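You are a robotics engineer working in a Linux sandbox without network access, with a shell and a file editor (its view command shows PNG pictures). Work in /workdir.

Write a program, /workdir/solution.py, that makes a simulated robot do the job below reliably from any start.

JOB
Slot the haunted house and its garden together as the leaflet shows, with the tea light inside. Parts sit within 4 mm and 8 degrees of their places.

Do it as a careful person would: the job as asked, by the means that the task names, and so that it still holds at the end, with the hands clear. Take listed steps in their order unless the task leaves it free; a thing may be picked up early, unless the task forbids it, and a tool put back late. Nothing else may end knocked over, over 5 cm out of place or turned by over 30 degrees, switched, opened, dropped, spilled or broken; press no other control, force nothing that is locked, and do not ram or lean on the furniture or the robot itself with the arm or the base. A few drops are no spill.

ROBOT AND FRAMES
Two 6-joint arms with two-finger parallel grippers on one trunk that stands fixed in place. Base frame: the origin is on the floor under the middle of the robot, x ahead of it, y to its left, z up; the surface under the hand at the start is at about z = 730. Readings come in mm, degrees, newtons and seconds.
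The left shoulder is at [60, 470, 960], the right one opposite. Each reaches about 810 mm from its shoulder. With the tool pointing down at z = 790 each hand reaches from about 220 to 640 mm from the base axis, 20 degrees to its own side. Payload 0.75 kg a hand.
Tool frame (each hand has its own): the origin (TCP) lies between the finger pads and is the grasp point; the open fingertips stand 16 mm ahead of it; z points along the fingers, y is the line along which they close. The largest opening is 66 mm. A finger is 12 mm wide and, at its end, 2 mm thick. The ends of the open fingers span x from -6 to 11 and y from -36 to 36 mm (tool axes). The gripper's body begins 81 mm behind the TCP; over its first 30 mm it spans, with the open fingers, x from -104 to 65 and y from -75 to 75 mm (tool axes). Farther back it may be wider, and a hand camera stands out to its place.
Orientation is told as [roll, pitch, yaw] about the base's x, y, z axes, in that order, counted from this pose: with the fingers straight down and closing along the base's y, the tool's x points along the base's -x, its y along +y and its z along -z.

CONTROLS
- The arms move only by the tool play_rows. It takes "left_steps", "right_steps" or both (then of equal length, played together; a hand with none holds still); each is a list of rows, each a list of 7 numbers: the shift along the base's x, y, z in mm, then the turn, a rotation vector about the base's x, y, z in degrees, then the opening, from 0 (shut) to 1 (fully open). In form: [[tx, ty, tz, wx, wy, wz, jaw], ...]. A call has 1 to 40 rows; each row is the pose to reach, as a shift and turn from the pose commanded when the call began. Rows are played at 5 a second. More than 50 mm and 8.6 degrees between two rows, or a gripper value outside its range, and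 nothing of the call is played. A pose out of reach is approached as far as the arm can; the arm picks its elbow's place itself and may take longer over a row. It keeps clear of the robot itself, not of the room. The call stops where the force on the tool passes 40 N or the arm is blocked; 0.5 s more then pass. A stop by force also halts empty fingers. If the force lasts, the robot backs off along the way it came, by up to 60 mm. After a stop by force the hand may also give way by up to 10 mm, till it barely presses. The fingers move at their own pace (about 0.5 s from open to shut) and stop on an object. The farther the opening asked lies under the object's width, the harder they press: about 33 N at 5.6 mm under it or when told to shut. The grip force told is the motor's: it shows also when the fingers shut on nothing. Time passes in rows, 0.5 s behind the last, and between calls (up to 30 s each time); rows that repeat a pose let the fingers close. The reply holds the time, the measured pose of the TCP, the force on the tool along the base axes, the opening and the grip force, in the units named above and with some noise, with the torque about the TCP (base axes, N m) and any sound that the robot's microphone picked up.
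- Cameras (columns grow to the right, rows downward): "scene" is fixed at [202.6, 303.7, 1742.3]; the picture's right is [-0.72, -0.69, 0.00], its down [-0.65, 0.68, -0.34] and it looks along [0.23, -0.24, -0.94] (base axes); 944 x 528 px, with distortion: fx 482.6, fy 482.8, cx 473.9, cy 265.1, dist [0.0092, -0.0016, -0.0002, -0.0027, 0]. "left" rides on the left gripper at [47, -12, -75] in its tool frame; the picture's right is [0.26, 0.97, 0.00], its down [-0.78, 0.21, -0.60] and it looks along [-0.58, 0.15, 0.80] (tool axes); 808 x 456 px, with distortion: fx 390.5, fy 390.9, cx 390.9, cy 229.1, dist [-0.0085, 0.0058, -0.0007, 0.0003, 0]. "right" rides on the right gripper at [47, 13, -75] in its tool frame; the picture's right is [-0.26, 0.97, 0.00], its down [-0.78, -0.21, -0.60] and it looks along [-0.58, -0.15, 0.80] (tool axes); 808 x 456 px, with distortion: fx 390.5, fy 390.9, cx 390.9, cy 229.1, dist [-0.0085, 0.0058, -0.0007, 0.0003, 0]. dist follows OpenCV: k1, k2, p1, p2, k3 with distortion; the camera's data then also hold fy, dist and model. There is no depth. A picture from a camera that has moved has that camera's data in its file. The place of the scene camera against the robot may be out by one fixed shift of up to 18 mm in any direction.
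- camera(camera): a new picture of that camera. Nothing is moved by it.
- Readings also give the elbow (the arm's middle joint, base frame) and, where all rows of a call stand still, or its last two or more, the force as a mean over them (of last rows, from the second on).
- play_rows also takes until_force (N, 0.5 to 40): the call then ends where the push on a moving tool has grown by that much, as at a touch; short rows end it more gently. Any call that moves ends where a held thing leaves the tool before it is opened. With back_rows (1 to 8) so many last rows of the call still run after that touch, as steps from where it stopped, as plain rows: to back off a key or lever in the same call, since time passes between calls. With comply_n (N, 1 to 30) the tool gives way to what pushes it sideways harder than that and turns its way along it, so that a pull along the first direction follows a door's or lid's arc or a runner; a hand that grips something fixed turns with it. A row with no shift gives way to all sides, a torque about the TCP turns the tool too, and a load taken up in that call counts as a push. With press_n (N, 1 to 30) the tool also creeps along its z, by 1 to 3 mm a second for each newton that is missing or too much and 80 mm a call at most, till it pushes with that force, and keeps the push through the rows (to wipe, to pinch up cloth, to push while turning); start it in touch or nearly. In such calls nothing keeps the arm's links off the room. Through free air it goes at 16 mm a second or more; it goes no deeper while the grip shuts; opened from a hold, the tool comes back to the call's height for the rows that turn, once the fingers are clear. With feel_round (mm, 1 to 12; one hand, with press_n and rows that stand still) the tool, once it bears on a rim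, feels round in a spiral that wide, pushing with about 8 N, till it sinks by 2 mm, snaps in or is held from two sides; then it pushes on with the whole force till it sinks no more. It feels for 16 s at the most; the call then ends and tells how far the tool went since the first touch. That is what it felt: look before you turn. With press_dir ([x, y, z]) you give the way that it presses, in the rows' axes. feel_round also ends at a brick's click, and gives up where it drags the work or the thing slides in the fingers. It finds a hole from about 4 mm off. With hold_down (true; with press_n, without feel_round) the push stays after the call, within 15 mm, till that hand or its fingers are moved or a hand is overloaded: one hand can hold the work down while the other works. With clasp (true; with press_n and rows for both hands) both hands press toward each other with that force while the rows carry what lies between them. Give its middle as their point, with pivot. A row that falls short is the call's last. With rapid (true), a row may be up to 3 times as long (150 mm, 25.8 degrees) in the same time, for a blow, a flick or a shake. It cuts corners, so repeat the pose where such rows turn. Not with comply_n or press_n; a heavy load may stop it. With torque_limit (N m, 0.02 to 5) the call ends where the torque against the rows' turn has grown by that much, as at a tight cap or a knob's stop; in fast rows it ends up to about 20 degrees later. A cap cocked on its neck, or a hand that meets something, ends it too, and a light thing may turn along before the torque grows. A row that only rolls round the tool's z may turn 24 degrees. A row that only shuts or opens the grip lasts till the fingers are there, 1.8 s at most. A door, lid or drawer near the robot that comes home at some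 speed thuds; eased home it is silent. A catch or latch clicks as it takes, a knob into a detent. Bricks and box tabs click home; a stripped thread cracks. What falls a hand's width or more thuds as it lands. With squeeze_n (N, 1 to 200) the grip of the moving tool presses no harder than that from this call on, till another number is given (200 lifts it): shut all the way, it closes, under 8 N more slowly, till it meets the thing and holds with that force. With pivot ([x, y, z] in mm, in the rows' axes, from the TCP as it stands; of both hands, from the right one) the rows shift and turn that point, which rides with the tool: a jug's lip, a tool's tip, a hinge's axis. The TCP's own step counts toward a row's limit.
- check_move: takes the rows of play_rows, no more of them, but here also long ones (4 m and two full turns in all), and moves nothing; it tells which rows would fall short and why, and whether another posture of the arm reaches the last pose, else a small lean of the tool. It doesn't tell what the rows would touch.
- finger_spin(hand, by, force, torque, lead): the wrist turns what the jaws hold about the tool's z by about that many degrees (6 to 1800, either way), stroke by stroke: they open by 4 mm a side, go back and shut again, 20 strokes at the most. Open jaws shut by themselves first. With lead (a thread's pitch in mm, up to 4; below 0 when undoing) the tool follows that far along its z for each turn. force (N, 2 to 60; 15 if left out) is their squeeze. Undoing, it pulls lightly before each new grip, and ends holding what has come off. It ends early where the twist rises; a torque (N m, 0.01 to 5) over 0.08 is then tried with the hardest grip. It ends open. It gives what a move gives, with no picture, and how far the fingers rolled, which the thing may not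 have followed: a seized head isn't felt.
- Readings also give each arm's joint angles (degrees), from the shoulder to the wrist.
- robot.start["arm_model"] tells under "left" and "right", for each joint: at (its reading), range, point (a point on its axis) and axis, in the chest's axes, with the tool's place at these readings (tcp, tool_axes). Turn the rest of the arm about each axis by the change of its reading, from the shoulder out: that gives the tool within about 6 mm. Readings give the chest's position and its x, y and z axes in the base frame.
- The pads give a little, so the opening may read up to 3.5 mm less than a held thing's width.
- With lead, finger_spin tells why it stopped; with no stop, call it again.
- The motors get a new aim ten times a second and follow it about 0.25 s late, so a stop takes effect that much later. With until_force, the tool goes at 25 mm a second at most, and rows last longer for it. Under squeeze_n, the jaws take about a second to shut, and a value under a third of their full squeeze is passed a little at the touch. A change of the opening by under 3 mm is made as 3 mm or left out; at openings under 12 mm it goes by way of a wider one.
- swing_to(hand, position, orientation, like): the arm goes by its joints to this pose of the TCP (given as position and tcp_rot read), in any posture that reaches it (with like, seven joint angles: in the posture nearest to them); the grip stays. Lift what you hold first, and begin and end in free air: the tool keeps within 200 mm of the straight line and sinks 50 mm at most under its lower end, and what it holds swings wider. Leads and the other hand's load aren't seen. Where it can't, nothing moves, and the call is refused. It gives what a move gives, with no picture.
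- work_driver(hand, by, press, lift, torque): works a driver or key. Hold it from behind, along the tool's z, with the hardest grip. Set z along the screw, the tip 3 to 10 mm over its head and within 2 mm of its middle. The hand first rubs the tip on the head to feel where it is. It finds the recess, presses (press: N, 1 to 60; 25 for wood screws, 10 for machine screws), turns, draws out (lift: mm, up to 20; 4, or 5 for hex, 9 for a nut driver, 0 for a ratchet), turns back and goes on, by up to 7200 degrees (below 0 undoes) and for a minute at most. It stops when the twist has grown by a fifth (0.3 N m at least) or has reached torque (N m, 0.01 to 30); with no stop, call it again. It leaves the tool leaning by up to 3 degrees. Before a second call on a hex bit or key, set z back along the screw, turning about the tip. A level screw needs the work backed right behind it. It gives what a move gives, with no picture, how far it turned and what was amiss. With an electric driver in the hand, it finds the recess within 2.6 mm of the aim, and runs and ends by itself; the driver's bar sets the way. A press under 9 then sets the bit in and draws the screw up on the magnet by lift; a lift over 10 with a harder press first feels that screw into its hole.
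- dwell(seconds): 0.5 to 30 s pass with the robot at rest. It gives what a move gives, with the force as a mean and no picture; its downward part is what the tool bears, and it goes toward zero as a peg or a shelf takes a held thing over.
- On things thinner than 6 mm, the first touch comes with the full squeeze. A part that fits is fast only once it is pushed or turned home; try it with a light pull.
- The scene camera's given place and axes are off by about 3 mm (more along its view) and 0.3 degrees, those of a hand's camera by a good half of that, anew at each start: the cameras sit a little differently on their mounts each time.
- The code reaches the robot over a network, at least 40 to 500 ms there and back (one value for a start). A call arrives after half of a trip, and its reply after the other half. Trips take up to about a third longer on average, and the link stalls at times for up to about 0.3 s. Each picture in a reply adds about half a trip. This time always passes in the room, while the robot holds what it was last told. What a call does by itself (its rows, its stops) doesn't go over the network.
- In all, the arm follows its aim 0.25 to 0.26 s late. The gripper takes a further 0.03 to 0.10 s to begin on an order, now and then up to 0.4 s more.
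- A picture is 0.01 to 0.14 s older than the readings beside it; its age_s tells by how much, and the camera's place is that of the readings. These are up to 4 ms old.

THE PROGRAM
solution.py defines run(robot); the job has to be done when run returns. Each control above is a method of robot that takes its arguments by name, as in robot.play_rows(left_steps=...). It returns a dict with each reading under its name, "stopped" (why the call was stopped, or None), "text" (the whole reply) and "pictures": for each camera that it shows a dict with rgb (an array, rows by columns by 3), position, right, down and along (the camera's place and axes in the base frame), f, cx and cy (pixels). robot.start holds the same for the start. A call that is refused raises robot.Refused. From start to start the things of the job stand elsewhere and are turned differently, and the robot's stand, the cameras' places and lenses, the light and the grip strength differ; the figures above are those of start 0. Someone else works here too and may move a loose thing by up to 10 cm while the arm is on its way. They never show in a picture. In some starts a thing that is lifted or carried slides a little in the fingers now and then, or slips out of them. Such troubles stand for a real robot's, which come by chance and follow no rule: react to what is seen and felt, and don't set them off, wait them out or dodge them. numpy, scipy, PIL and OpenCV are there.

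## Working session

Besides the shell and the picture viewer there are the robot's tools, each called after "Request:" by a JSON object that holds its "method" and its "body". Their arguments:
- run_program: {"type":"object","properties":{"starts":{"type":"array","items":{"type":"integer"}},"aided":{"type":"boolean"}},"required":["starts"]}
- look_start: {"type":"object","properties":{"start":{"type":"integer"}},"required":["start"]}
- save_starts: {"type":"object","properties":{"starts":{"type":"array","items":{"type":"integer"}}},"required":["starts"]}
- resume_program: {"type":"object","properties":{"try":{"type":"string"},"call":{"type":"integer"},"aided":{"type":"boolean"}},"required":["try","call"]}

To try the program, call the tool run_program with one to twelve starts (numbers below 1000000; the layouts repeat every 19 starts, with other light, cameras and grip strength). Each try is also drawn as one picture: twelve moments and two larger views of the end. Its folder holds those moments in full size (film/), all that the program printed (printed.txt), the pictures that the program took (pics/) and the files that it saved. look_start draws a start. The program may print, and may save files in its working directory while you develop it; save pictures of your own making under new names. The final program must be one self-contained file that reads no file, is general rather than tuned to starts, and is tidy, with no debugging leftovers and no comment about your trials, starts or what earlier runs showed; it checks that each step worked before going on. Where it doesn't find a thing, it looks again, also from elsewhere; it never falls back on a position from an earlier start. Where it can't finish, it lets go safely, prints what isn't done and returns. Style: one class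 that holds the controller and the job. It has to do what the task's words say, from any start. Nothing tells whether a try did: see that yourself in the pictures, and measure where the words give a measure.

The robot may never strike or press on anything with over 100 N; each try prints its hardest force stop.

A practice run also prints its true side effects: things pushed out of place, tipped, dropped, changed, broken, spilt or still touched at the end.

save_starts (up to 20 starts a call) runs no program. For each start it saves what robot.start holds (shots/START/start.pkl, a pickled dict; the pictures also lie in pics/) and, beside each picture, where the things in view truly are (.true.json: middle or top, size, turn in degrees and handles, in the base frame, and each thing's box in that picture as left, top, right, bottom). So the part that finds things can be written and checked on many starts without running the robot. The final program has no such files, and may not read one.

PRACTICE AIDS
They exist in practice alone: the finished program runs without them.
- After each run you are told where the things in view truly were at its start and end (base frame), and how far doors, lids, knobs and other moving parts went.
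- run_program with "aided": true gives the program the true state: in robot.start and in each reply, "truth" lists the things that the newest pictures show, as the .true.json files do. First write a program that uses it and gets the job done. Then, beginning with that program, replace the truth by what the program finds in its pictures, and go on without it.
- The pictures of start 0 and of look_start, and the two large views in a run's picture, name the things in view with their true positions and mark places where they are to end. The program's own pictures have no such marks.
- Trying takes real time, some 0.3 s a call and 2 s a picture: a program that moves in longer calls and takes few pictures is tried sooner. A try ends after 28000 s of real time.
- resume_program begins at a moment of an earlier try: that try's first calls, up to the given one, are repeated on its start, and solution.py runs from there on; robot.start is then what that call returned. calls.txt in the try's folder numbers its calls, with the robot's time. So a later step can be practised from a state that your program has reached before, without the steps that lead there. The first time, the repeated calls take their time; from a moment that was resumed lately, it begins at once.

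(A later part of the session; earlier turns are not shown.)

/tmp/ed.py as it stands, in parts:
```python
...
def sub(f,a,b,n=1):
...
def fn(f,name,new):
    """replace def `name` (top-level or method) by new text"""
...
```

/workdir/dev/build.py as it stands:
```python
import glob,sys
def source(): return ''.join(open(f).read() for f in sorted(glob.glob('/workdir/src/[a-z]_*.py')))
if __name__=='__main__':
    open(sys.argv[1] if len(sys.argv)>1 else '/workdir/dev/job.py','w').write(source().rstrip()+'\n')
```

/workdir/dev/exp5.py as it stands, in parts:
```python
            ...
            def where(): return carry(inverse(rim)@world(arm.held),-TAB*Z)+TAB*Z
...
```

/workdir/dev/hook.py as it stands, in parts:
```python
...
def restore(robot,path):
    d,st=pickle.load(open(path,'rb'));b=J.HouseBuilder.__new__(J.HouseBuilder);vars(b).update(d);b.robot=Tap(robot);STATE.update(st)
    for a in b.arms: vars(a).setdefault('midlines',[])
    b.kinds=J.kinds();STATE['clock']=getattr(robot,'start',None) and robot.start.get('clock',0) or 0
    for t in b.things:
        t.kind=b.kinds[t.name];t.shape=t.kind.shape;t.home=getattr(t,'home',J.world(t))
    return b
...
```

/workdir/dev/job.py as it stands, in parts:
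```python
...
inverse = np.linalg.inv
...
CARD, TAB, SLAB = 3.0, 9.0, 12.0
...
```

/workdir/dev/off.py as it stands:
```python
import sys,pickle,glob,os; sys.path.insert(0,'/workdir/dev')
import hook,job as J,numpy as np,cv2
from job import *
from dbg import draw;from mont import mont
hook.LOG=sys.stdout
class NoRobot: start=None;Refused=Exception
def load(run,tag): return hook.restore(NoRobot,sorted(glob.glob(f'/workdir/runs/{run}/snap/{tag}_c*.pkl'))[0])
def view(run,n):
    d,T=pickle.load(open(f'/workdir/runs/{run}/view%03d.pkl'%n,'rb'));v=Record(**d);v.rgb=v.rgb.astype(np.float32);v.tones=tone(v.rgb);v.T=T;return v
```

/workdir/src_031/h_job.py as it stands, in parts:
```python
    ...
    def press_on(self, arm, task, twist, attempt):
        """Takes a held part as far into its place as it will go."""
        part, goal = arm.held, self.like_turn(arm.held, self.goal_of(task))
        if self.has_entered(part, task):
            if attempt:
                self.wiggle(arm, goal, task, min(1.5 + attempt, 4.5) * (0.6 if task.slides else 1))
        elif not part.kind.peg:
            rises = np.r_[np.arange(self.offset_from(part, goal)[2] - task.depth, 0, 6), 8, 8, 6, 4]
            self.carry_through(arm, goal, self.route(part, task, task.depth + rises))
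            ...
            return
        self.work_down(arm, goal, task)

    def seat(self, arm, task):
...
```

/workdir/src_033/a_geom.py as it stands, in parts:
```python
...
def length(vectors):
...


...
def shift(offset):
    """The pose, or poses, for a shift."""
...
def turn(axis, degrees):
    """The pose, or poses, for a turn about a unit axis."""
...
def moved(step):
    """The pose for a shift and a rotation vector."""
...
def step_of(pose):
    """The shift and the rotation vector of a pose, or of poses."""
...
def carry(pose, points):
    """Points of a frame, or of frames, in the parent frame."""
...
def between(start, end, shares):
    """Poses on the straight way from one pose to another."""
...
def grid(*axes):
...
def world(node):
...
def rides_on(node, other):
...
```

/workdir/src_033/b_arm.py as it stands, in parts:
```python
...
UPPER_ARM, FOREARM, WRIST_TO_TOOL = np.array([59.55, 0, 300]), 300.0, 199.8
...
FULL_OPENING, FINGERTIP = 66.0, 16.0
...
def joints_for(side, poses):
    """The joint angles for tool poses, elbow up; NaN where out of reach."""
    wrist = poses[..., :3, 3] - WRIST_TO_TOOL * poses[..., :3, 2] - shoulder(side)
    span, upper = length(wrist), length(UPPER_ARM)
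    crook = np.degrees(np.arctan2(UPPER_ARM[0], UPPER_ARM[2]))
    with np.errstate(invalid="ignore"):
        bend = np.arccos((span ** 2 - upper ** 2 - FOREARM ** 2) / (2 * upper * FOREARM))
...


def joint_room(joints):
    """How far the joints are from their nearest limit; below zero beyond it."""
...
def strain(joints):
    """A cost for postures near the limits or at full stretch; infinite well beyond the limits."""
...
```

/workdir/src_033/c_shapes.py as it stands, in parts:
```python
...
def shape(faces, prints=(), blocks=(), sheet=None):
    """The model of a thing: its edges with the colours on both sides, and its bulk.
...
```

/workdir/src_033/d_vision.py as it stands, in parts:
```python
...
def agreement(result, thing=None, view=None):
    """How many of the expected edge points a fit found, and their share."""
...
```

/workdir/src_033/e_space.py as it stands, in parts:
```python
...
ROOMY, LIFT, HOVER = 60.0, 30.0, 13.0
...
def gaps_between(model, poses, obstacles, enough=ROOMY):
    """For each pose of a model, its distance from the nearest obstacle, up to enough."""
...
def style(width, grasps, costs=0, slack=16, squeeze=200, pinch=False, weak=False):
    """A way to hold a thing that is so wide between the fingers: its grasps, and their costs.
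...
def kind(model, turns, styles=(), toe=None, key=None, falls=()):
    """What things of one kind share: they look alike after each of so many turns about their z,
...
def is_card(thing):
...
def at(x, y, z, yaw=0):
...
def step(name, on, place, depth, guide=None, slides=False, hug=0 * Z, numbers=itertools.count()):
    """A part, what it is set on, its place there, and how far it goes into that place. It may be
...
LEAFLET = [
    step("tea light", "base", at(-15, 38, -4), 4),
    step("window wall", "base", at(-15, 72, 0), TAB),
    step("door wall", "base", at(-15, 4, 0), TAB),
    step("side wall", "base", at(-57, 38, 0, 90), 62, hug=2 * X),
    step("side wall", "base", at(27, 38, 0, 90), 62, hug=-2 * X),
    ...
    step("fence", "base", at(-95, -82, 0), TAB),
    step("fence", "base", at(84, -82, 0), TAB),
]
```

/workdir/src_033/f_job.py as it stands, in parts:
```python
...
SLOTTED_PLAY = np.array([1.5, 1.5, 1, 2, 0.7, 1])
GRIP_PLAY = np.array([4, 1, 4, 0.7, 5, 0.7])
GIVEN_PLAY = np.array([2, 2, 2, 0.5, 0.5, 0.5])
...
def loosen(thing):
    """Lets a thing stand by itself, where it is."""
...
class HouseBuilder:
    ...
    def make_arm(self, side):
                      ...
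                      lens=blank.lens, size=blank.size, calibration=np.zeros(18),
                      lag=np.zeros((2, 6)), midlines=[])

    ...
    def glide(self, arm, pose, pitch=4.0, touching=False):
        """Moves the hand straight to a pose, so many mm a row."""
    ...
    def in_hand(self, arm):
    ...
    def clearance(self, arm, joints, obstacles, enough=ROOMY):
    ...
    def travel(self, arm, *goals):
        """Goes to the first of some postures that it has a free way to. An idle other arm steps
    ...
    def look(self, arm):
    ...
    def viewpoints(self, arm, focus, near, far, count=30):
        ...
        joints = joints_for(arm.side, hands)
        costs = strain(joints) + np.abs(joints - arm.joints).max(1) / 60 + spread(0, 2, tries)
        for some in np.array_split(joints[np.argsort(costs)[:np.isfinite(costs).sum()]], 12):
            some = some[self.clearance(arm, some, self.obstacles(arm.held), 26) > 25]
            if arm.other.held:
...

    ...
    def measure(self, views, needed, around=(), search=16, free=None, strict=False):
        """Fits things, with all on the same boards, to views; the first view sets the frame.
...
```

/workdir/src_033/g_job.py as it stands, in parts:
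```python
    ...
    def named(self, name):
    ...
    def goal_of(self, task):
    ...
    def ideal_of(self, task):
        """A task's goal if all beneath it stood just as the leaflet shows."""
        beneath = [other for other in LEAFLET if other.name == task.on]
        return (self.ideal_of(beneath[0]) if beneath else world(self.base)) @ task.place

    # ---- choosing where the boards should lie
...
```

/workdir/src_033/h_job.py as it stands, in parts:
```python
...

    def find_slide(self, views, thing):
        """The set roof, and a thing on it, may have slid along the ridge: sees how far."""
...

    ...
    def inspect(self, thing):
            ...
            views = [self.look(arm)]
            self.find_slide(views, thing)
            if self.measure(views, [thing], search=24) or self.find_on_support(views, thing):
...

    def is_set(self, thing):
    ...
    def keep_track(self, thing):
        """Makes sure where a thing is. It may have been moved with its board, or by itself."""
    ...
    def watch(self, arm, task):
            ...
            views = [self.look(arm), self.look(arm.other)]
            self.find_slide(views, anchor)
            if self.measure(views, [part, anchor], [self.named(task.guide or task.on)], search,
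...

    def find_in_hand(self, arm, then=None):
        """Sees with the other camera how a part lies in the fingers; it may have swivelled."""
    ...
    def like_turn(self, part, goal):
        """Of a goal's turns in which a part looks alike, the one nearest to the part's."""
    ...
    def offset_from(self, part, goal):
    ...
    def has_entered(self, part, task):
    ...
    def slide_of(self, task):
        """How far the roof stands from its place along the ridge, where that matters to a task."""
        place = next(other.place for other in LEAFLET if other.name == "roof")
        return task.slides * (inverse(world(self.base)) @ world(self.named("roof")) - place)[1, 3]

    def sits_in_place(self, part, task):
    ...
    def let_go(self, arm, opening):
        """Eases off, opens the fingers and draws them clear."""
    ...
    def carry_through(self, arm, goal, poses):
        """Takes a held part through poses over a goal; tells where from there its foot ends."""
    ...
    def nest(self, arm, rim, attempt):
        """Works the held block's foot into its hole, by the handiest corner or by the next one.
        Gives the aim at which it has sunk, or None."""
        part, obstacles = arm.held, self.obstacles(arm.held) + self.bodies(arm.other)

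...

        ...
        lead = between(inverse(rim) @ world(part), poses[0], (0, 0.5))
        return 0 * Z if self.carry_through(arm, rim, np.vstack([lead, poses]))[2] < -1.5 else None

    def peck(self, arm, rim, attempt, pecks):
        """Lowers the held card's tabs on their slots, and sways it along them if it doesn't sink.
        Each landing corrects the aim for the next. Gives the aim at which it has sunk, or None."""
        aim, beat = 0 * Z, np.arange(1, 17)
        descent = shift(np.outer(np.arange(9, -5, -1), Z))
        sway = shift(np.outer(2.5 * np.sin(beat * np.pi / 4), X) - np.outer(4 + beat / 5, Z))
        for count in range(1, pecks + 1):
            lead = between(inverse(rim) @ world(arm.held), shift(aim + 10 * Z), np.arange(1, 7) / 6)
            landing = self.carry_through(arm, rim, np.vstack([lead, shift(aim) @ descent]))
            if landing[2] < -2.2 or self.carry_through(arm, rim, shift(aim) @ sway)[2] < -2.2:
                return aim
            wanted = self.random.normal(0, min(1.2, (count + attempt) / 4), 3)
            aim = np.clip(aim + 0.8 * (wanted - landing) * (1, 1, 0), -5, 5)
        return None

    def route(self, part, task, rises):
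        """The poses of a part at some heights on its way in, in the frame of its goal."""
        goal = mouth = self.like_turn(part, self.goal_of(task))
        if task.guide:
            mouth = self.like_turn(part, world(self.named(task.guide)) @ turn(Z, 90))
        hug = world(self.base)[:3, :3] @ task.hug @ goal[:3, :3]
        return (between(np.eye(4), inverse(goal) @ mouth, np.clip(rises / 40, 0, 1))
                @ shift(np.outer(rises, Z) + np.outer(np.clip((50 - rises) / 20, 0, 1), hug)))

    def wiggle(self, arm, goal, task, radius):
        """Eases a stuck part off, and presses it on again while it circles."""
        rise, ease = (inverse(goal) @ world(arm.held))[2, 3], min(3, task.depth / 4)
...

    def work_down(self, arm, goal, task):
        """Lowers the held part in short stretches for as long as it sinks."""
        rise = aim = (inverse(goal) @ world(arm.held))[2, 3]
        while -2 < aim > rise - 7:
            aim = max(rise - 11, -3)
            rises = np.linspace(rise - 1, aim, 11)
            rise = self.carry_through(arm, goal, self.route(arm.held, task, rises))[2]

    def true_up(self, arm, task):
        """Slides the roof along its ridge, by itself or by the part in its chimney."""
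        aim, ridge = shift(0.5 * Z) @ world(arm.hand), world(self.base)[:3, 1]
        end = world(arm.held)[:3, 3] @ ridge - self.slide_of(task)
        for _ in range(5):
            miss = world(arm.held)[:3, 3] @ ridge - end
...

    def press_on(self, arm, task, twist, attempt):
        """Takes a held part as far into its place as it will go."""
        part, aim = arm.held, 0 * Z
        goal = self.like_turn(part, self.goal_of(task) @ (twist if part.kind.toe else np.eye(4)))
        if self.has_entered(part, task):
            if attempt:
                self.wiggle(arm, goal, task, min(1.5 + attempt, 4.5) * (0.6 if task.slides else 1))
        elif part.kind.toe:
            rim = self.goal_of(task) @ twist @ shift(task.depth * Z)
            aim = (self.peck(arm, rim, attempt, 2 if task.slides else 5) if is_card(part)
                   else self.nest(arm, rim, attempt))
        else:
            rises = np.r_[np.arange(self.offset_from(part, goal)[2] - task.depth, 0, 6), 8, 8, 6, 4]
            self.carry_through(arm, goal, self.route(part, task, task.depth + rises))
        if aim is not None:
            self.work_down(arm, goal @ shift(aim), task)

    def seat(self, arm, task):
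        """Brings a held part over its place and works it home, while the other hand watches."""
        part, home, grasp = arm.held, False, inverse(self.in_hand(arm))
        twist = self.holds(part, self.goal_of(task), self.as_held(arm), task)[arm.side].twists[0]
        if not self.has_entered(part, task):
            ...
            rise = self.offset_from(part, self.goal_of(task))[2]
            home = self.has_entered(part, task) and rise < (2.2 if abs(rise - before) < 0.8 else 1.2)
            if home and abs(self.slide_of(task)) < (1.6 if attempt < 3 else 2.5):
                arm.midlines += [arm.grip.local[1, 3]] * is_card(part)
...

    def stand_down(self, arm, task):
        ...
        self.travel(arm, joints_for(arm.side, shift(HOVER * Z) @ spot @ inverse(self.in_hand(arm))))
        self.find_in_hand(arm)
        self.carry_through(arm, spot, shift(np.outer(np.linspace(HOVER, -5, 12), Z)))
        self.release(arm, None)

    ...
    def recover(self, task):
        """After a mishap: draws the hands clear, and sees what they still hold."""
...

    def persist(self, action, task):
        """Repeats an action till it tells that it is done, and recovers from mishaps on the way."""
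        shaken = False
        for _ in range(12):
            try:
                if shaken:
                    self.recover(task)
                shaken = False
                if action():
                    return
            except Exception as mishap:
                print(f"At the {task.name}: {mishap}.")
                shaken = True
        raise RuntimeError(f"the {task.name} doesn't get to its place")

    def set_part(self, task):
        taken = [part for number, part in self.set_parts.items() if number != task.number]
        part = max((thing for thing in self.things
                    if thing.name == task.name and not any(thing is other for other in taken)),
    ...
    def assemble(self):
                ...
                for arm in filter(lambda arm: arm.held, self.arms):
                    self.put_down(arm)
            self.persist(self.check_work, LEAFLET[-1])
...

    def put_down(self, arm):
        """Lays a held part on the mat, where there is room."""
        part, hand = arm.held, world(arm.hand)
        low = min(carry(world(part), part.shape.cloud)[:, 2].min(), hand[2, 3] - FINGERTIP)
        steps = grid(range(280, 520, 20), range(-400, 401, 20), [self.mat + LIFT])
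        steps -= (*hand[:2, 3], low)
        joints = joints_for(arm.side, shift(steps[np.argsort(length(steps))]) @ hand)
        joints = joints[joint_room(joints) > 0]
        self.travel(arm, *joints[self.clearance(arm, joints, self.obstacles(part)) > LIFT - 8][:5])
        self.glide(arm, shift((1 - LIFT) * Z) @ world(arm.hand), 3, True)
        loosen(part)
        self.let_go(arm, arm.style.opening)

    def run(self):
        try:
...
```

```bash
cd /workdir && cat > /tmp/e1.py <<'EOF'
import sys; sys.path.insert(0,'/workdir/dev')
from ed import *
sub('b_arm.py','''    span, upper = length(wrist), length(UPPER_ARM)
''','''    span, upper = length(wrist), length(UPPER_ARM)
    span = np.where(span < upper + FOREARM + 3, np.minimum(span, upper + FOREARM - 0.01), span)
''')
sub('f_job.py','''        costs = strain(joints) + np.abs(joints - arm.joints).max(1) / 60 + spread(0, 2, tries)
        for some in np.array_split(joints[np.argsort(costs)[:np.isfinite(costs).sum()]], 12):
''','''        joints = joints[strain(joints) < 8]
        costs = strain(joints) + np.abs(joints - arm.joints).max(1) / 60 + spread(0, 2, len(joints))
        for some in np.array_split(joints[np.argsort(costs)], 12):
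''')
sub('e_space.py','''    step("fence", "base", at(84, -82, 0), TAB),
]
''','''    step("fence", "base", at(84, -82, 0), TAB),
]
TASK_OF = {task.name: task for task in LEAFLET}
# The steps in which to seek a set part that is free to slide or to lean.
DRIFTS = {"roof": (0, 5, 0, 0, 0, 0), "black tree": (0, 0, 0, 2, 0, 0)}
''')
fn('h_job.py','find_slide','''    def find_drift(self, views, thing):
        """Sees how far the set roof has slid along its ridge, with what is on it, or how far the
        set black tree leans in its slot."""
        base, roof = self.base, self.named("roof")
        thing = roof if rides_on(thing, roof) else thing
        if self.is_set(thing) and thing.name in DRIFTS:
            rest, rated = base.local, []
            seat = inverse(rest) @ self.like_turn(thing, self.goal_of(TASK_OF[thing.name]))
            drifts = [moved(count * np.array(DRIFTS[thing.name])) for count in range(-3, 4)]
            for base.local, thing.local in itertools.product([rest], [thing.local, *seat @ drifts]):
                result = self.measure(views, [thing])
                rated.append((agreement(result)[0] if result else 0, base.local, thing.local))
            _, base.local, thing.local = max(rated, key=lambda rating: rating[0])
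''')
sub('h_job.py','self.find_slide(views, anchor)','self.find_drift(views, self.named(task.guide or task.on))')
sub('h_job.py','self.find_slide(','self.find_drift(',0)
sub('h_job.py','''        place = next(other.place for other in LEAFLET if other.name == "roof")
        return task.slides * (inverse(world(self.base)) @ world(self.named("roof")) - place)[1, 3]
''','''        place = inverse(world(self.base)) @ world(self.named("roof"))
        return task.slides * (place - TASK_OF["roof"].place)[1, 3]
''')
sub('g_job.py','''        beneath = [other for other in LEAFLET if other.name == task.on]
        return (self.ideal_of(beneath[0]) if beneath else world(self.base)) @ task.place
''','''        beneath = TASK_OF.get(task.on)
        return (self.ideal_of(beneath) if beneath else world(self.base)) @ task.place
''')
fn('h_job.py','route','''    def route(self, part, task, rises):
        """The poses of a part at some heights on its way in, in the frame of its goal. It follows
        the lean of its guide."""
        goal, lean = self.like_turn(part, self.goal_of(task)), np.zeros(6)
        if task.guide:
            mouth = self.like_turn(part, world(self.named(task.guide)) @ turn(Z, 90))
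            lean = np.clip(step_of(inverse(goal) @ mouth), -GUIDE_PLAY, GUIDE_PLAY)
        hug = world(self.base)[:3, :3] @ task.hug @ goal[:3, :3]
        return (between(np.eye(4), moved(lean), np.clip(rises / 40, 0, 1))
                @ shift(np.outer(rises, Z) + np.outer(np.clip((50 - rises) / 20, 0, 1), hug)))
''')
sub('f_job.py','GRIP_PLAY = ','GUIDE_PLAY = np.array([1, 0.6, 0, 0.2, 6, 2])\nGRIP_PLAY = ')
# pecks keep their aim from look to look
fn('h_job.py','peck','''    def peck(self, arm, rim, attempt, pecks):
        """Lowers the held card's tabs on their slots, and sways it along them if it doesn't sink.
        Each landing corrects the arm's aim for the next. Tells whether it has sunk."""
        beat, descent = np.arange(1, 17), shift(np.outer(np.arange(9, -5, -1), Z))
        sway = shift(np.outer(2.5 * np.sin(beat * np.pi / 4), X) - np.outer(4 + beat / 5, Z))
        for count in range(1, pecks + 1):
            aim = shift(arm.aim)
            lead = between(inverse(rim) @ world(arm.held), aim @ shift(10 * Z), np.arange(1, 7) / 6)
            landing = self.carry_through(arm, rim, np.vstack([lead, aim @ descent]))
            if landing[2] < -2.2 or self.carry_through(arm, rim, aim @ sway)[2] < -2.2:
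                return True
            wanted = self.random.normal(0, min(1, (count + attempt) / 4), 3)
            arm.aim = np.clip(arm.aim + 0.7 * (wanted - landing) * (1, 1, 0), -5, 5)
        return False
''')
sub('h_job.py','''        """Works the held block's foot into its hole, by the handiest corner or by the next one.
        Gives the aim at which it has sunk, or None."""''','''        """Works the held block's foot into its hole, by the handiest corner or by the next one.
        Tells whether it has sunk."""''')
sub('h_job.py','''        return 0 * Z if self.carry_through(arm, rim, np.vstack([lead, poses]))[2] < -1.5 else None''','''        return self.carry_through(arm, rim, np.vstack([lead, poses]))[2] < -1.5''')
fn('h_job.py','press_on','''    def press_on(self, arm, task, twist, attempt):
        """Takes a held part as far into its place as it will go."""
        part = arm.held
        goal = self.like_turn(part, self.goal_of(task) @ (twist if part.kind.toe else np.eye(4)))
        if self.has_entered(part, task):
            if attempt:
                self.wiggle(arm, goal, task, min(1.5 + attempt, 4.5) * (0.6 if task.slides else 1))
        elif part.kind.toe:
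            rim = self.goal_of(task) @ twist @ shift(task.depth * Z)
            if not (self.peck(arm, rim, attempt, 2 if task.slides else 5) if is_card(part)
                    else self.nest(arm, rim, attempt)):
                return
        else:
            rises = np.r_[np.arange(self.offset_from(part, goal)[2] - task.depth, 0, 6), 8, 8, 6, 4]
            self.carry_through(arm, goal, self.route(part, task, task.depth + rises))
        self.work_down(arm, goal @ shift(arm.aim), task)
        arm.aim = 0 * Z
''')
sub('h_job.py','''        part, home, grasp = arm.held, False, inverse(self.in_hand(arm))
''','''        part, home, grasp, arm.aim = arm.held, False, inverse(self.in_hand(arm)), 0 * Z
''')
sub('h_job.py','''            home = self.has_entered(part, task) and rise < (2.2 if abs(rise - before) < 0.8 else 1.2)
''','''            home = (self.has_entered(part, task)
                    and rise < (4 if home else 2.2 if abs(rise - before) < 0.8 else 1.2))
''')
sub('f_job.py','lag=np.zeros((2, 6)), midlines=[])','lag=np.zeros((2, 6)), aim=0 * Z, midlines=[])')
sub('h_job.py','''            self.find_in_hand(arm)
            self.keep_track(self.named(task.on))
''','''            self.find_in_hand(arm)
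            self.keep_track(self.named(task.guide or task.on))
''')
fn('h_job.py','persist','''    def persist(self, action, task):
        """Repeats an action till it tells that it is done, and recovers from mishaps on the way.
        It gives up if the part that the task builds on has left its place."""
        shaken, earlier = False, TASK_OF.get(task.guide or task.on)
        for _ in range(12):
            try:
                if shaken:
                    self.recover(task)
                shaken = False
                if earlier and not self.has_entered(self.named(earlier.name), earlier):
                    break
                if action():
                    return
            except Exception as mishap:
                print(f"At the {task.name}: {mishap}.")
                shaken = True
        raise RuntimeError(f"the {task.name} doesn't get to its place")
''')
fn('h_job.py','put_down','''    def put_down(self, arm):
        """Lays a held part on the mat, where there is room."""
        part, hand, obstacles = arm.held, world(arm.hand), self.obstacles(arm.held)
        low = min(carry(world(part), part.shape.cloud)[:, 2].min(), hand[2, 3] - FINGERTIP)
        steps = grid(range(280, 520, 20), range(-400, 401, 20), [self.mat + LIFT])
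        steps -= (*hand[:2, 3], low)
        room = gaps_between(part.shape, shift(steps - LIFT * Z) @ world(part), obstacles[1:], 100)
        joints = joints_for(arm.side, shift(steps[np.argsort(length(steps) / 20 - room)]) @ hand)
        joints = joints[joint_room(joints) > 0]
        self.travel(arm, *joints[self.clearance(arm, joints, obstacles) > LIFT - 8][:5])
        self.glide(arm, shift((1 - LIFT) * Z) @ world(arm.hand), 3, True)
        loosen(part)
        self.let_go(arm, arm.style.opening)
''')
EOF
python3 /tmp/e1.py && python3 dev/build.py && sed -i "s/vars(a).setdefault('midlines',\[\])/vars(a).setdefault('midlines',[]);vars(a).setdefault('aim',np.zeros(3))/" dev/hook.py && cat >> dev/off.py <<'EOF'
import json
def pview(b,run,name):
    arm=b.arms['right' in name];p=json.load(open(f'/workdir/runs/{run}/pics/{name}.json'));p['rgb']=cv2.imread(f'/workdir/runs/{run}/pics/{name}.png')[...,::-1].copy()
    class R:
        def camera(s,camera): return dict(pictures={camera:p})
    b.robot=R();return b.look(arm)
EOF
cat > /tmp/t1.py <<'EOF'
import sys;sys.path.insert(0,'/workdir/dev')
from off import *
os.chdir('/tmp')
R='033_start112';b=load(R,'r10');t=LEAFLET[10];bt=b.named('black tree');arm=b.arms[1]
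bt.local=inverse(b.base.local)@b.like_turn(bt,b.goal_of(LEAFLET[9]))
for names in (('568_right','569_left'),('578_right','579_left'),('583_right','584_left'),('598_right','599_left')):
    for n in names: pview(b,R,n)
    views=[pview(b,R,n) for n in names]
    b.find_drift(views,bt);r=b.measure(views,[arm.held,b.base],[bt],16)
    print('BLACK',step_of(inverse(b.like_turn(bt,b.goal_of(LEAFLET[9])))@world(bt)).round(1));b.offset_from(arm.held,b.goal_of(t))
EOF
python3 /tmp/t1.py | cut -c1-220
```

```text
     0 c550  M218 ok [172, 173] 785/0.87 | black tree 83/0.83 214/0.90 [ 0.1  0.3  0.2 -1.9 -0.2 -0.2] | base 93/0.93 12/0.92 [ 0.2 -0.   0.   0.2 -0.  -0. ]
     0 c550  M219 ok [172, 173] 707/0.78 | black tree 13/0.13 209/0.88 [-0.1  1.4 -0.2  3.1  0.4  0.4] | base 93/0.92 11/0.79 [ 0.2 -0.  -0.2  0.3  0.  -0. ]
     0 c550  M220 ok [172, 173] 718/0.79 | black tree 19/0.18 211/0.89 [-0.3  0.7  0.1  1.6  0.1  0.2] | base 93/0.93 12/0.86 [ 0.2 -0.  -0.2  0.3  0.  -0. ]
     0 c550  M221 ok [172, 173] 780/0.88 | black tree 82/0.82 214/0.90 [ 0.1  0.3  0.2  0.1 -0.3 -0.2] | base 93/0.92 12/0.92 [ 0.2 -0.  -0.   0.2 -0.  -0. ]
     0 c550  M222 ok [172, 173] 785/0.87 | black tree 83/0.83 214/0.90 [ 0.1  0.3  0.2 -1.9 -0.2 -0.2] | base 93/0.93 12/0.92 [ 0.2 -0.   0.   0.2 -0.  -0. ]
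     0 c550  M223 ok [172, 173] 732/0.81 | black tree 16/0.16 217/0.91 [-1.3 -0.6  1.7 -3.  -1.1 -0.2] | base 93/0.96 12/1.00 [ 0.  -0.1  0.3  0.1 -0.1 -0. ]
     0 c550  M224 BAD [172, 173] 544/0.62 | black tree 23/0.26 53/0.22 [ 0.  0.  0.  0. -0. -0.] | base 75/0.81 11/0.92 [-0.  0. -0.  0.  0. -0.]
     0 c550  M225 BAD [172, 173] 555/0.63 | black tree 12/0.15 69/0.29 [-0.  0.  0. -0. -0. -0.] | base 71/0.83 12/0.92 [-0.  0. -0.  0.  0. -0.]
     0 c550  M226 ok [172, 173] 1006/0.89 | brown tree 60/0.83 172/0.85 [-3.2 -0.1  1.6 -0.   3.7  0.2] | base 93/0.93 12/0.92 [-0.1 -0.   0.   0.1 -0.1 -0. ] | black tree 82/0.83 215/0.90 [ 0.  -0.   0.2 -0.  -0.1 -0. ]
BLACK [ 0.   0.4 -0.  -2.2 -0.3 -0.2]
     0 c550  OFF brown tree [  2.64  -3.38 112.98   0.12  -3.39   0.4 ]
     0 c550  M227 ok [176, 177] 532/0.78 | black tree 114/0.83 145/0.86 [-1.   0.4 -0.2 -2.2  0.1  0.3] | base 24/0.42 8/0.73 [-0.4  2.4  0.2 -0.2  0.  -0. ]
     0 c550  M228 ok [176, 177] 595/0.85 | black tree 112/0.82 144/0.86 [-1.   0.8 -0.3  1.5 -0.1  0.1] | base 62/0.89 10/0.83 [-0.2  0.2 -0.1 -0.2  0.   0.1]
     0 c550  M229 ok [176, 177] 592/0.85 | black tree 111/0.81 143/0.85 [-1.   0.8 -0.3 -0.5 -0.1  0.1] | base 62/0.89 10/0.83 [-0.2  0.2 -0.  -0.3 -0.   0.1]
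     0 c550  M230 ok [176, 177] 468/0.67 | black tree 20/0.15 137/0.80 [-1.1  1.1 -0.2  0.4 -0.7 -0.8] | base 62/0.91 11/0.92 [-0.2  0.3 -0.6 -0.  -0.1  0. ]
     0 c550  M231 ok [176, 177] 421/0.62 | black tree 22/0.18 118/0.68 [-2.   3.3  0.2  0.1 -1.  -0.8] | base 27/0.44 10/0.91 [-0.5  3.7 -0.5  0.1 -0.3 -0.1]
     0 c550  M232 BAD [176, 177] 354/0.50 | black tree 25/0.23 40/0.20 [ 0. -0.  0.  0.  0.  0.] | base 45/0.66 8/0.80 [ 0. -0.  0. -0.  0.  0.]
     0 c550  M233 BAD [176, 177] 340/0.49 | black tree 15/0.14 50/0.25 [ 0.  0.  0. -0.  0. -0.] | base 24/0.39 10/0.91 [ 0. -0.  0. -0.  0.  0.]
     0 c550  M234 BAD [176, 177] 324/0.47 | black tree 9/0.08 42/0.20 [ 0.  0.  0.  0. -0.  0.] | base 25/0.46 7/0.88 [ 0. -0.  0. -0.  0.  0.]
     0 c550  M235 ok [176, 177] 789/0.87 | brown tree 59/0.83 140/0.95 [ 3.   0.9 -0.7  0.8 -2.9 -0.4] | base 61/0.90 10/0.83 [-0.   0.   0.2 -0.1  0.  -0. ] | black tree 116/0.83 145/0.87 [-0.  -0.   0.1 -0.  -0.  -0. ]
BLACK [-0.8  0.4 -0.  -4.2 -0.1 -0. ]
     0 c550  OFF brown tree [-4.47 -3.37 53.34  0.48 -3.46 -0.44]
     0 c550  M236 ok [180, 181] 541/0.80 | black tree 114/0.80 119/0.78 [ 1.2 -0.3 -0.2  1.5  0.   0.2] | base 58/0.91 9/0.69 [ 0.1 -0.4 -1.   0.5 -0.3  0.1]
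     0 c550  M237 ok [180, 181] 470/0.69 | black tree 40/0.24 107/0.80 [-0.   0.5 -0.1  0.9  0.2  1.1] | base 57/0.90 10/0.77 [-0.  -0.1 -0.6  0.1 -0.2 -0.1]
     0 c550  M238 ok [180, 181] 538/0.80 | black tree 115/0.80 119/0.78 [0.2 0.1 0.2 1.4 0.1 0.1] | base 58/0.89 12/0.92 [ 0.  -0.2 -0.2  0.1 -0.1 -0. ]
     0 c550  M239 ok [180, 181] 543/0.81 | black tree 118/0.83 117/0.77 [ 0.1  0.2  0.3 -0.6  0.1 -0. ] | base 58/0.88 11/0.85 [-0.1 -0.   0.2 -0.2 -0.  -0.1]
     0 c550  M240 ok [180, 181] 437/0.66 | black tree 19/0.14 112/0.72 [-1.2  0.5  0.3 -0.1  0.  -0.6] | base 59/0.87 10/0.77 [ 0.  -0.1 -0.4  0.1 -0.1 -0.1]
     0 c550  M241 BAD [180, 181] 419/0.61 | black tree 7/0.05 110/0.66 [ 0.  0. -0. -0. -0. -0.] | base 59/0.87 8/0.62 [ 0.  0.  0. -0. -0.  0.]
     0 c550  M242 BAD [180, 181] 350/0.51 | black tree 16/0.14 29/0.16 [ 0.  0.  0.  0. -0. -0.] | base 61/0.75 8/0.80 [ 0.  0.  0. -0. -0.  0.]
     0 c550  M243 BAD [180, 181] 360/0.51 | black tree 16/0.13 37/0.20 [ 0.  0.  0.  0. -0. -0.] | base 46/0.60 10/1.00 [ 0.  0.  0. -0. -0.  0.]
     0 c550  M244 ok [180, 181] 751/0.84 | brown tree 47/0.85 150/0.90 [ 1.1 -0.4 -0.2 -0.4 -1.1  0.1] | base 60/0.92 11/0.85 [ 0.  -0.1  0.1 -0.  -0.   0.1] | black tree 120/0.81 114/0.79 [-0.1  0.   0.2  0.   0.  -0. ]
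BLACK [-0.1  0.5  0.3 -2.3  0.2  0. ]
     0 c550  OFF brown tree [ -2.48 -10.89  47.94   0.83  -1.74   0.56]
     0 c550  M245 BAD [184, 185] 361/0.59 | black tree 28/0.17 34/0.34 [ 0.  0. -0. -0.  0. -0.] | base 48/0.87 9/1.00 [ 0.  0.  0.  0.  0. -0.]
     0 c550  M246 BAD [184, 185] 359/0.58 | black tree 28/0.19 19/0.18 [ 0.  0.  0.  0.  0. -0.] | base 45/0.83 9/0.69 [ 0.  0.  0.  0.  0. -0.]
     0 c550  M247 BAD [184, 185] 365/0.60 | black tree 29/0.19 24/0.24 [ 0.  0.  0.  0. -0. -0.] | base 47/0.82 9/0.90 [ 0.  0.  0.  0.  0. -0.]
     0 c550  M248 BAD [184, 185] 372/0.61 | black tree 48/0.28 20/0.20 [ 0.  0.  0.  0. -0.  0.] | base 47/0.89 10/1.00 [ 0.  0.  0.  0.  0. -0.]
     0 c550  M249 BAD [184, 185] 373/0.62 | black tree 48/0.28 43/0.44 [ 0.  0.  0.  0. -0. -0.] | base 48/0.87 10/1.00 [ 0.  0.  0.  0.  0. -0.]
     0 c550  M250 BAD [184, 185] 378/0.61 | black tree 19/0.12 45/0.46 [ 0.  0.  0. -0. -0. -0.] | base 46/0.81 10/1.00 [ 0.  0.  0.  0.  0. -0.]
     0 c550  M251 BAD [184, 185] 366/0.58 | black tree 10/0.07 33/0.31 [ 0.  0.  0.  0. -0. -0.] | base 46/0.78 10/0.91 [ 0.  0.  0.  0.  0. -0.]
     0 c550  M252 BAD [184, 185] 346/0.59 | black tree 6/0.05 31/0.28 [ 0. -0.  0. -0.  0. -0.] | base 30/0.71 9/0.90 [ 0.  0.  0.  0.  0. -0.]
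     0 c550  M253 ok [184, 185] 528/0.68 | brown tree 46/0.88 122/0.91 [ 0.1  2.4 -0.2  2.4 -0.4 -0.4] | base 47/0.94 9/0.90 [-0.1  0.   0.2 -0.1  0.   0. ] | black tree 31/0.19 31/0.32 [ 0.4 -0.6  2.7  0.3 -0.4  0.1]
BLACK [ 0.4 -0.   2.9 -1.9 -0.1  0.1]
     0 c550  OFF brown tree [-1.83 -8.43 23.42  2.07 -0.03  0.93]
```

```bash
cd /workdir && cat > /tmp/e2.py <<'EOF'
import sys; sys.path.insert(0,'/workdir/dev')
from ed import *
fn('h_job.py','work_down','''    def work_down(self, arm, goal, task):
        """Lowers the held part in short stretches for as long as it sinks. On the long way down a
        guide, each stretch corrects the arm's aim for the next."""
        rise = end = (inverse(goal) @ world(arm.held))[2, 3]
        while -2 < end > rise - 7:
            end = max(rise - 11, -3)
            poses = self.route(arm.held, task, np.linspace(rise - 1, end, 11))
            miss = self.carry_through(arm, goal, shift(arm.aim) @ poses) - poses[-1, :3, 3]
            rise = poses[-1, 2, 3] + miss[2]
            if task.guide:
                arm.aim = np.clip(arm.aim - 0.35 * miss * (1, 1, 0), -2, 2)
        arm.aim = 0 * Z
''')
sub('h_job.py','''        self.work_down(arm, goal @ shift(arm.aim), task)
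        arm.aim = 0 * Z
''','''        self.work_down(arm, goal, task)
''')
EOF
python3 /tmp/e2.py && python3 dev/build.py; W=200 HIDE='> aim_at\|> inspect\|> let_go\|> park\|> work_down\|^ File\| grip [lr]\| OFF ' dev/tr.sh 033_start119 "set_part tower" "set_part cap" | head -70
```

```text
c311 > set_part tower
c311 > keep_track tower
c313 f r 28 miss [2.4 -0.9 0.9] [-0.02 0.24 -0.69 -0.02 0.29 -0.19] q [-16 37 84 3 78 138] F [1.2, -0.5, 1.2] w 65.6
c314 M85 ok [101] 198/0.96 | tower 198/0.96 [0.9 -2.5 -0.6 0. 0.2 -1.5]
c314 > advance tower tower
c314 PLAN tower right straight 3.5 tcp [-4. 0. 110.] dir [0.82 0. -0.57]
c316 f r 22 miss [0.2 1. 1.8] [0.1 -0.28 0.13 0.06 0.1 -0.03] q [-35 39 92 23 78 31] F [0.2, -0.5, 1.2] w 51.7
c317 M86 ok [102] 80/0.79 | tower 80/0.79 [-0.1 0.2 -0.9 -0.2 0.2 0.9]
c318 f r 11 miss [-2.8 1.7 -0.6] [0.03 -0.13 0.58 -0.12 -0.08 0.02] q [-35 45 92 24 73 28] F [-3.8, 2.3, 2.4] w 51.7
c319 > lift right
c320 f r 30 miss [1. -0.9 0.7] [-0.03 -0.25 0.12 0.05 -0.39 -0.27] q [-35 41 92 24 76 29] F [2.0, -1.7, -3.0] w 35.0
c320 > seat right tower
c321 f l 18 miss [-0.2 0.2 -1.7] [0.11 0.1 0.22 -0.18 -0.15 0.24] q [26 -11 106 0 85 26] F [3.7, -2.1, 0.2] w 66.0
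c322 ODD play_rows {'stopped': 'stopped in row 10 (right hand): the held thing left the tool; the commanded pose is now the measured one', 'heard': 'thud', 'stopped in row 10 (rig
c324 ! seat the right arm stopped: stopped in row 10 (right hand): the held thing left the tool; the commanded pose is now the measured one
c324 > recover tower
c325 f l 2 miss [0. 0. -0.] [0. 0. 0. 0. -0. 0.] q [26 -11 106 0 85 26] F [0.9, 0.0, -0.1] w 66.0
c326 f l 4 miss [-0.5 0.9 -2.1] [-0.11 0.02 0.38 -0.01 -0.17 -0.07] q [26 -11 106 0 86 26] F [0.4, -0.8, -3.1] w 66.0
c327 f r 2 miss [0. -0. 0.1] [0. -0.01 -0.01 -0. 0.02 0.] q [-17 28 87 8 83 38] F [1.7, -0.9, -0.2] w 0.0
c329 f r 4 miss [-0.6 -0.4 0.3] [-0.08 -0.2 0.26 -0. -0.19 -0.06] q [-17 27 87 8 84 38] F [0.7, 0.3, -2.1] w 16.0
c329 > keep_track tower
c331 f r 7 miss [-0. -0.7 2.] [-0.06 -0.42 0.18 -0.1 -0.12 -0.02] q [-4 26 94 3 79 56] F [3.7, -0.4, -0.9] w 65.6
c332 M87 BAD [103] 55/0.21 | tower 55/0.21 [0. 0. -0. -0. -0. -0.]
c332 > find_on_support tower
c333 f r 12 miss [0.1 -0.3 -0.6] [0.08 0.14 -0.13 -0.28 0.05 -0.12] q [-16 20 105 19 63 79] F [4.5, -1.5, -1.1] w 65.6
c334 M88 BAD [104] 21/0.12 | tower 21/0.12 [0. 0. -0. -0. -0. -0.]
c334 > find_on_support tower
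c334 > seek tower
c335 f r 11 miss [-0.1 -0.3 -0.2] [-0.22 0.14 -0.07 0.32 0.27 -0.16] q [-26 -3 122 35 51 96] F [3.7, -1.8, -0.9] w 65.6
c336 M89 ok [105] 223/0.82 | base 3/0.12 [0.6 -0.9 -0.4 0. 0.1 -0.5] | rack 153/0.98 [0.5 0.4 -0.3 0.4 0.2 -0.1] | rack 0/0.00 [0. 0. 0. -0. 0. 0.]
c336 R tower [105] 1.00 [374.8 -500.2 745.4 44.7 82. -39.1]
c337 f r 12 miss [-1. 0.8 0.4] [-0.04 -0.21 0.34 0.21 -0.07 -0.11] q [-34 24 113 38 54 123] F [-2.1, 1.6, 1.1] w 65.6
c338 M90 ok [106] 222/0.95 | tower 222/0.95 [0.9 -2.1 -2.2 -0. -0.5 -3.8]
c338 SEEK tower True [371.8 -499.6 744.4 41.9 83.3 -42.2] normal [-1. -0.01 -0.01]
c338 > advance tower tower
c338 PLAN tower right straight 3.7 tcp [-5. 0. 110.] dir [0.87 0. -0.5]
c341 f r 24 miss [0.1 -0.4 -1.9] [-0.08 0.35 -0.18 0.07 -0.01 -0.] q [-25 41 86 14 81 24] F [-2.0, 0.5, 1.0] w 51.7
c342 M91 ok [107] 69/0.75 | tower 69/0.75 [0.8 0.5 0.9 -0.1 -0.6 1.8]
c343 f r 11 miss [0.9 -1. -0.8] [-0.07 0.31 -0.46 -0.03 0.2 0.14] q [-25 46 86 16 74 21] F [-3.0, 0.7, 1.4] w 51.7
c344 > lift right
c345 f r 30 miss [-0.7 0. -1.5] [0.04 0.25 -0.08 -0.18 0.07 0.27] q [-25 43 87 15 77 22] F [2.0, -0.9, -3.0] w 35.0
c345 > seat right tower
c347 f r 41 miss [-1.1 -1.1 -0.6] [0.03 -0.35 0.83 -0.44 -0.28 0.96] q [68 52 63 -71 49 98] F [-2.4, -5.1, 0.8] w 35.0
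c348 f l 19 miss [2.4 1.5 -0.1] [-0.22 0.11 -0.56 -0.48 -0.04 0.19] q [10 42 97 81 82 17] F [-3.7, 1.2, 1.2] w 66.0
c350 M92 ok [108, 109] 1113/0.93 | tower 48/0.81 217/0.90 [-3.2 -0.8 -3. -0.5 0.6 -1.] | base 0/0.00 623/0.97 [-0.4 1.8 0.5 -0.2 -0.1 1.]
c350 > nest right
c351 f r 33 miss [-0.7 0.3 -0.6] [0.09 0.13 -0.21 0.28 0.2 -1.] q [67 53 63 -74 46 100] F [-3.8, -6.7, 2.2] w 35.0
c351 at [-0.8 -1. -6.6 -0.8 0.1 0.3] aim [0. 0. -6. 0. 0. 0.]
c352 f r 11 miss [1. 0. 2.] [-0.09 -0.14 -0.05 -0. -0.04 -0.41] q [67 54 64 -75 46 101] F [-3.2, -5.4, 4.4] w 35.0
c352 at [1.2 -0.6 -1. -0.2 -0.1 0.2] aim [0. 0. -3. 0. 0. 0.]
c353 f r 2 miss [0.1 -0.1 0.] [-0.01 0.02 -0.11 0.23 0.07 -0.13] q [67 54 63 -74 46 101] F [1.0, -0.4, 0.7] w 35.0
c355 M93 ok [110, 111] 998/0.90 | tower 49/0.83 181/0.87 [0. -0.2 0.1 -0.1 -0.1 -0.1] | base 0/0.00 543/0.96 [-0.1 -0.8 -0. 0.1 -0.2 -0.5]
c356 f r 2 miss [0.5 -0.3 -0.5] [-0.06 0.09 -0.19 0.34 0.08 -0.39] q [67 54 63 -74 46 101] F [-0.5, -0.8, -0.3] w 35.0
c359 f r 14 miss [1. 1.1 5.7] [0.01 -0.29 -0.19 -0.47 0.07 0.84] q [67 50 63 -71 47 97] F [1.9, 3.4, -1.0] w 52.0
c360 M94 ok [112] 1084/0.95 | tower 248/0.93 [-5.9 0.8 -3. -0.2 0.4 0.] | base 654/0.98 [-1.7 -5.4 -2.5 -0.4 0. -0.1]
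c360 TASK 8 cap cpu 108
c360 > set_part cap
```

```bash
cd /workdir; for d in runs/02[0-9]_* runs/03*; do n=$(grep -c "^ *[0-9]* c[0-9]* *ODD.*left the tool" $d/trace.txt 2>/dev/null); t=$(grep -c "TASK" $d/trace.txt 2>/dev/null); if [ "$n" != "0" ] && [ -n "$n" ]; then echo $d tasks=$t drops=$n staged=$(grep -c " DROP " $d/trace.txt) $(grep "left the tool" $d/printed.txt | cut -c1-25 | tr '\n' ' ') $(tail -1 $d/printed.txt); fi; done; echo; cat runs/02[0-9]_*/trace.txt runs/03*/trace.txt | grep -c TASK; grep -h "SEEK" runs/02[4-9]_*/trace.txt runs/03*/trace.txt | sed 's/  */ /g' | cut -c1-150
```

```text
runs/023_start49 tasks=12 drops=2 staged=0 At the roof: the right ar At the gravestone: the ri 11 set 2022.4 cpu 554
runs/032_start106 tasks=18 drops=1 staged=0 At the side wall: the lef 17 set 1795.4 cpu 170
runs/033_start119 tasks=17 drops=1 staged=0 At the tower: the right a 17 set 1784.9 cpu 159

889
 1907 c699 SEEK bat False [398.4 -28.5 888. 0.3 0.3 -92.1] normal [-0.01 -0. 1. ]
 2064 c759 SEEK bat False [398.4 -28.5 888. 0.3 0.3 -92.1] normal [-0.01 -0. 1. ]
 2398 c853 SEEK roof False [398.5 -27.5 803.2 -0.1 0.1 87.2] normal [-0. 0. 1.]
 862 c293 SEEK side wall True [485.5 0. 753.9 67.7 71. 71.9] normal [0. 1. 0.01]
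 225 c70 SEEK tea light True [ 370.1 -276.4 739.3 0.2 -0.1 -1.5] normal [0. 0. 1.]
 2146 c733 SEEK roof False [436.5 -42.9 802.1 1. 0.6 -6.9] normal [-0.01 0.02 1. ]
 2244 c769 SEEK window wall False [567.3 57.5 749.8 0. 0.2 76. ] normal [-0. 0. 1.]
 2451 c834 SEEK window wall False [567.3 57.5 749.8 0. 0.2 76. ] normal [-0. 0. 1.]
 2638 c896 SEEK window wall False [567.3 57.5 749.8 0. 0.2 76. ] normal [-0. 0. 1.]
 2855 c963 SEEK window wall False [567.3 57.5 749.8 0. 0.2 76. ] normal [-0. 0. 1.]
 211 c69 SEEK tea light True [ 409. -363.7 738.9 0.1 0. 1.3] normal [-0. 0. 1.]
 1956 c739 SEEK window wall False [ 558.6 -118.2 751.8 -0.4 0.5 -90.3] normal [-0. -0.01 1. ]
 1999 c755 SEEK window wall True [ 558. -118.6 751.3 -0.8 -0.5 90.1] normal [-0. -0.01 1. ]
 939 c374 SEEK bat False [ 414.4 100.4 891.2 -0.5 0.8 -174.9] normal [ 0. -0.01 1. ]
 1161 c470 SEEK base True [432. 49.4 752.5 0.1 0.1 4.1] normal [-0. 0. 1.]
 1360 c528 SEEK roof False [414.2 119.6 808.2 0.8 -0. 6.3] normal [0. 0.01 1. ]
 449 c179 SEEK roof True [414.1 232.9 735. 0.2 0.1 47.8] normal [-0. 0. 1.]
 1350 c507 SEEK base True [479.8 -70.5 749.7 -0.1 0. -79.7] normal [ 0. -0. 1.]
 1536 c562 SEEK roof False [497.9 -50.9 803.3 -0.9 -1.5 95.9] normal [ 0. -0.03 1. ]
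 1719 c615 SEEK roof False [497.9 -50.9 803.3 -0.9 -1.5 95.9] normal [ 0. -0.03 1. ]
 876 c338 SEEK cap True [ 354.5 -349.5 749.9 -0.2 0.3 -21. ] normal [-0. -0. 1.]
 1708 c692 SEEK bat False [459. -74.7 888.6 3.6 -3.7 -78.6] normal [0.01 0.08 1. ]
 1837 c752 SEEK bat False [459. -74.7 888.6 3.6 -3.7 -78.6] normal [0.01 0.08 1. ]
 2047 c838 SEEK bat False [456.9 -80.9 885.8 6.7 -9.2 -88.9] normal [0.03 0.18 0.98]
 2179 c901 SEEK bat False [456.9 -80.9 885.8 6.7 -9.2 -88.9] normal [0.03 0.18 0.98]
 2322 c965 SEEK bat False [456.9 -80.9 885.8 6.7 -9.2 -88.9] normal [0.03 0.18 0.98]
 2453 c1024 SEEK bat False [456.9 -80.9 885.8 6.7 -9.2 -88.9] normal [0.03 0.18 0.98]
 1978 c750 SEEK bat False [439.2 -65.9 890.1 -0.7 4.3 175. ] normal [-0.01 0.05 1. ]
 192 c76 SEEK tea light True [ 374.4 -231.3 739.7 -0.3 -0.2 -0.5] normal [ 0. -0. 1.]
 831 c325 SEEK tower True [ 291.3 -527.7 746.7 57.7 77.1 -57.4] normal [-1. -0.01 -0.02]
 1160 c452 SEEK cap False [ 447.1 83.5 855.1 -6.2 -0.1 -165.8] normal [ 0.07 -0.01 1. ]
 614 c243 SEEK roof True [334.3 246.5 736.6 0.3 0.2 60.6] normal [-0. 0.01 1. ]
 1203 c469 SEEK cap False [541.8 -57.2 855.2 -2.4 0. -95. ] normal [ 0.03 -0.02 1. ]
 623 c263 SEEK side wall True [433.7 -62.8 753.9 78.5 -52.3 -52.7] normal [-0. 1. 0.]
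 1865 c760 SEEK fence True [488.3 284.2 752.4 -0.2 -0.3 87.3] normal [ 0. -0.01 1. ]
 970 c379 SEEK tower True [ 318.9 -434.3 736.5 -0.1 -0.1 3. ] normal [ 0. -0. 1.]
 1051 c417 SEEK cap True [ 638.9 -461. 750.4 -0.2 0.6 45.1] normal [-0.01 0. 1. ]
 899 c338 SEEK tower True [ 371.8 -499.6 744.4 41.9 83.3 -42.2] normal [-1. -0.01 -0.01]
```

```bash
cd /workdir && echo '{"keep":false,"maxfail":5,"drop":0.25}' > dev/conf.json && python3 dev/build.py && timeout 200 python3 dev/planoff.py 3 2>&1 | tail -22 | cut -c1-150; cat solution.py; df -h /workdir | tail -1
```

```text
3 tea:l8 [[-36  21   0] t6] win:l2 doo:l2 sid:l5 sid:l7 roo:l0 bat:r6 tow:rH9 cap:rS12 bla:r4 bro:r4 gra:r3 gra:r0 pum:rH18 gho:rH13 fen:l1 fen:l2 t31
import sys; sys.path.insert(0,'/workdir/dev')
import drive
def run(robot): drive.run(robot)
/dev/vda        252G   14G   69G  17% /
```

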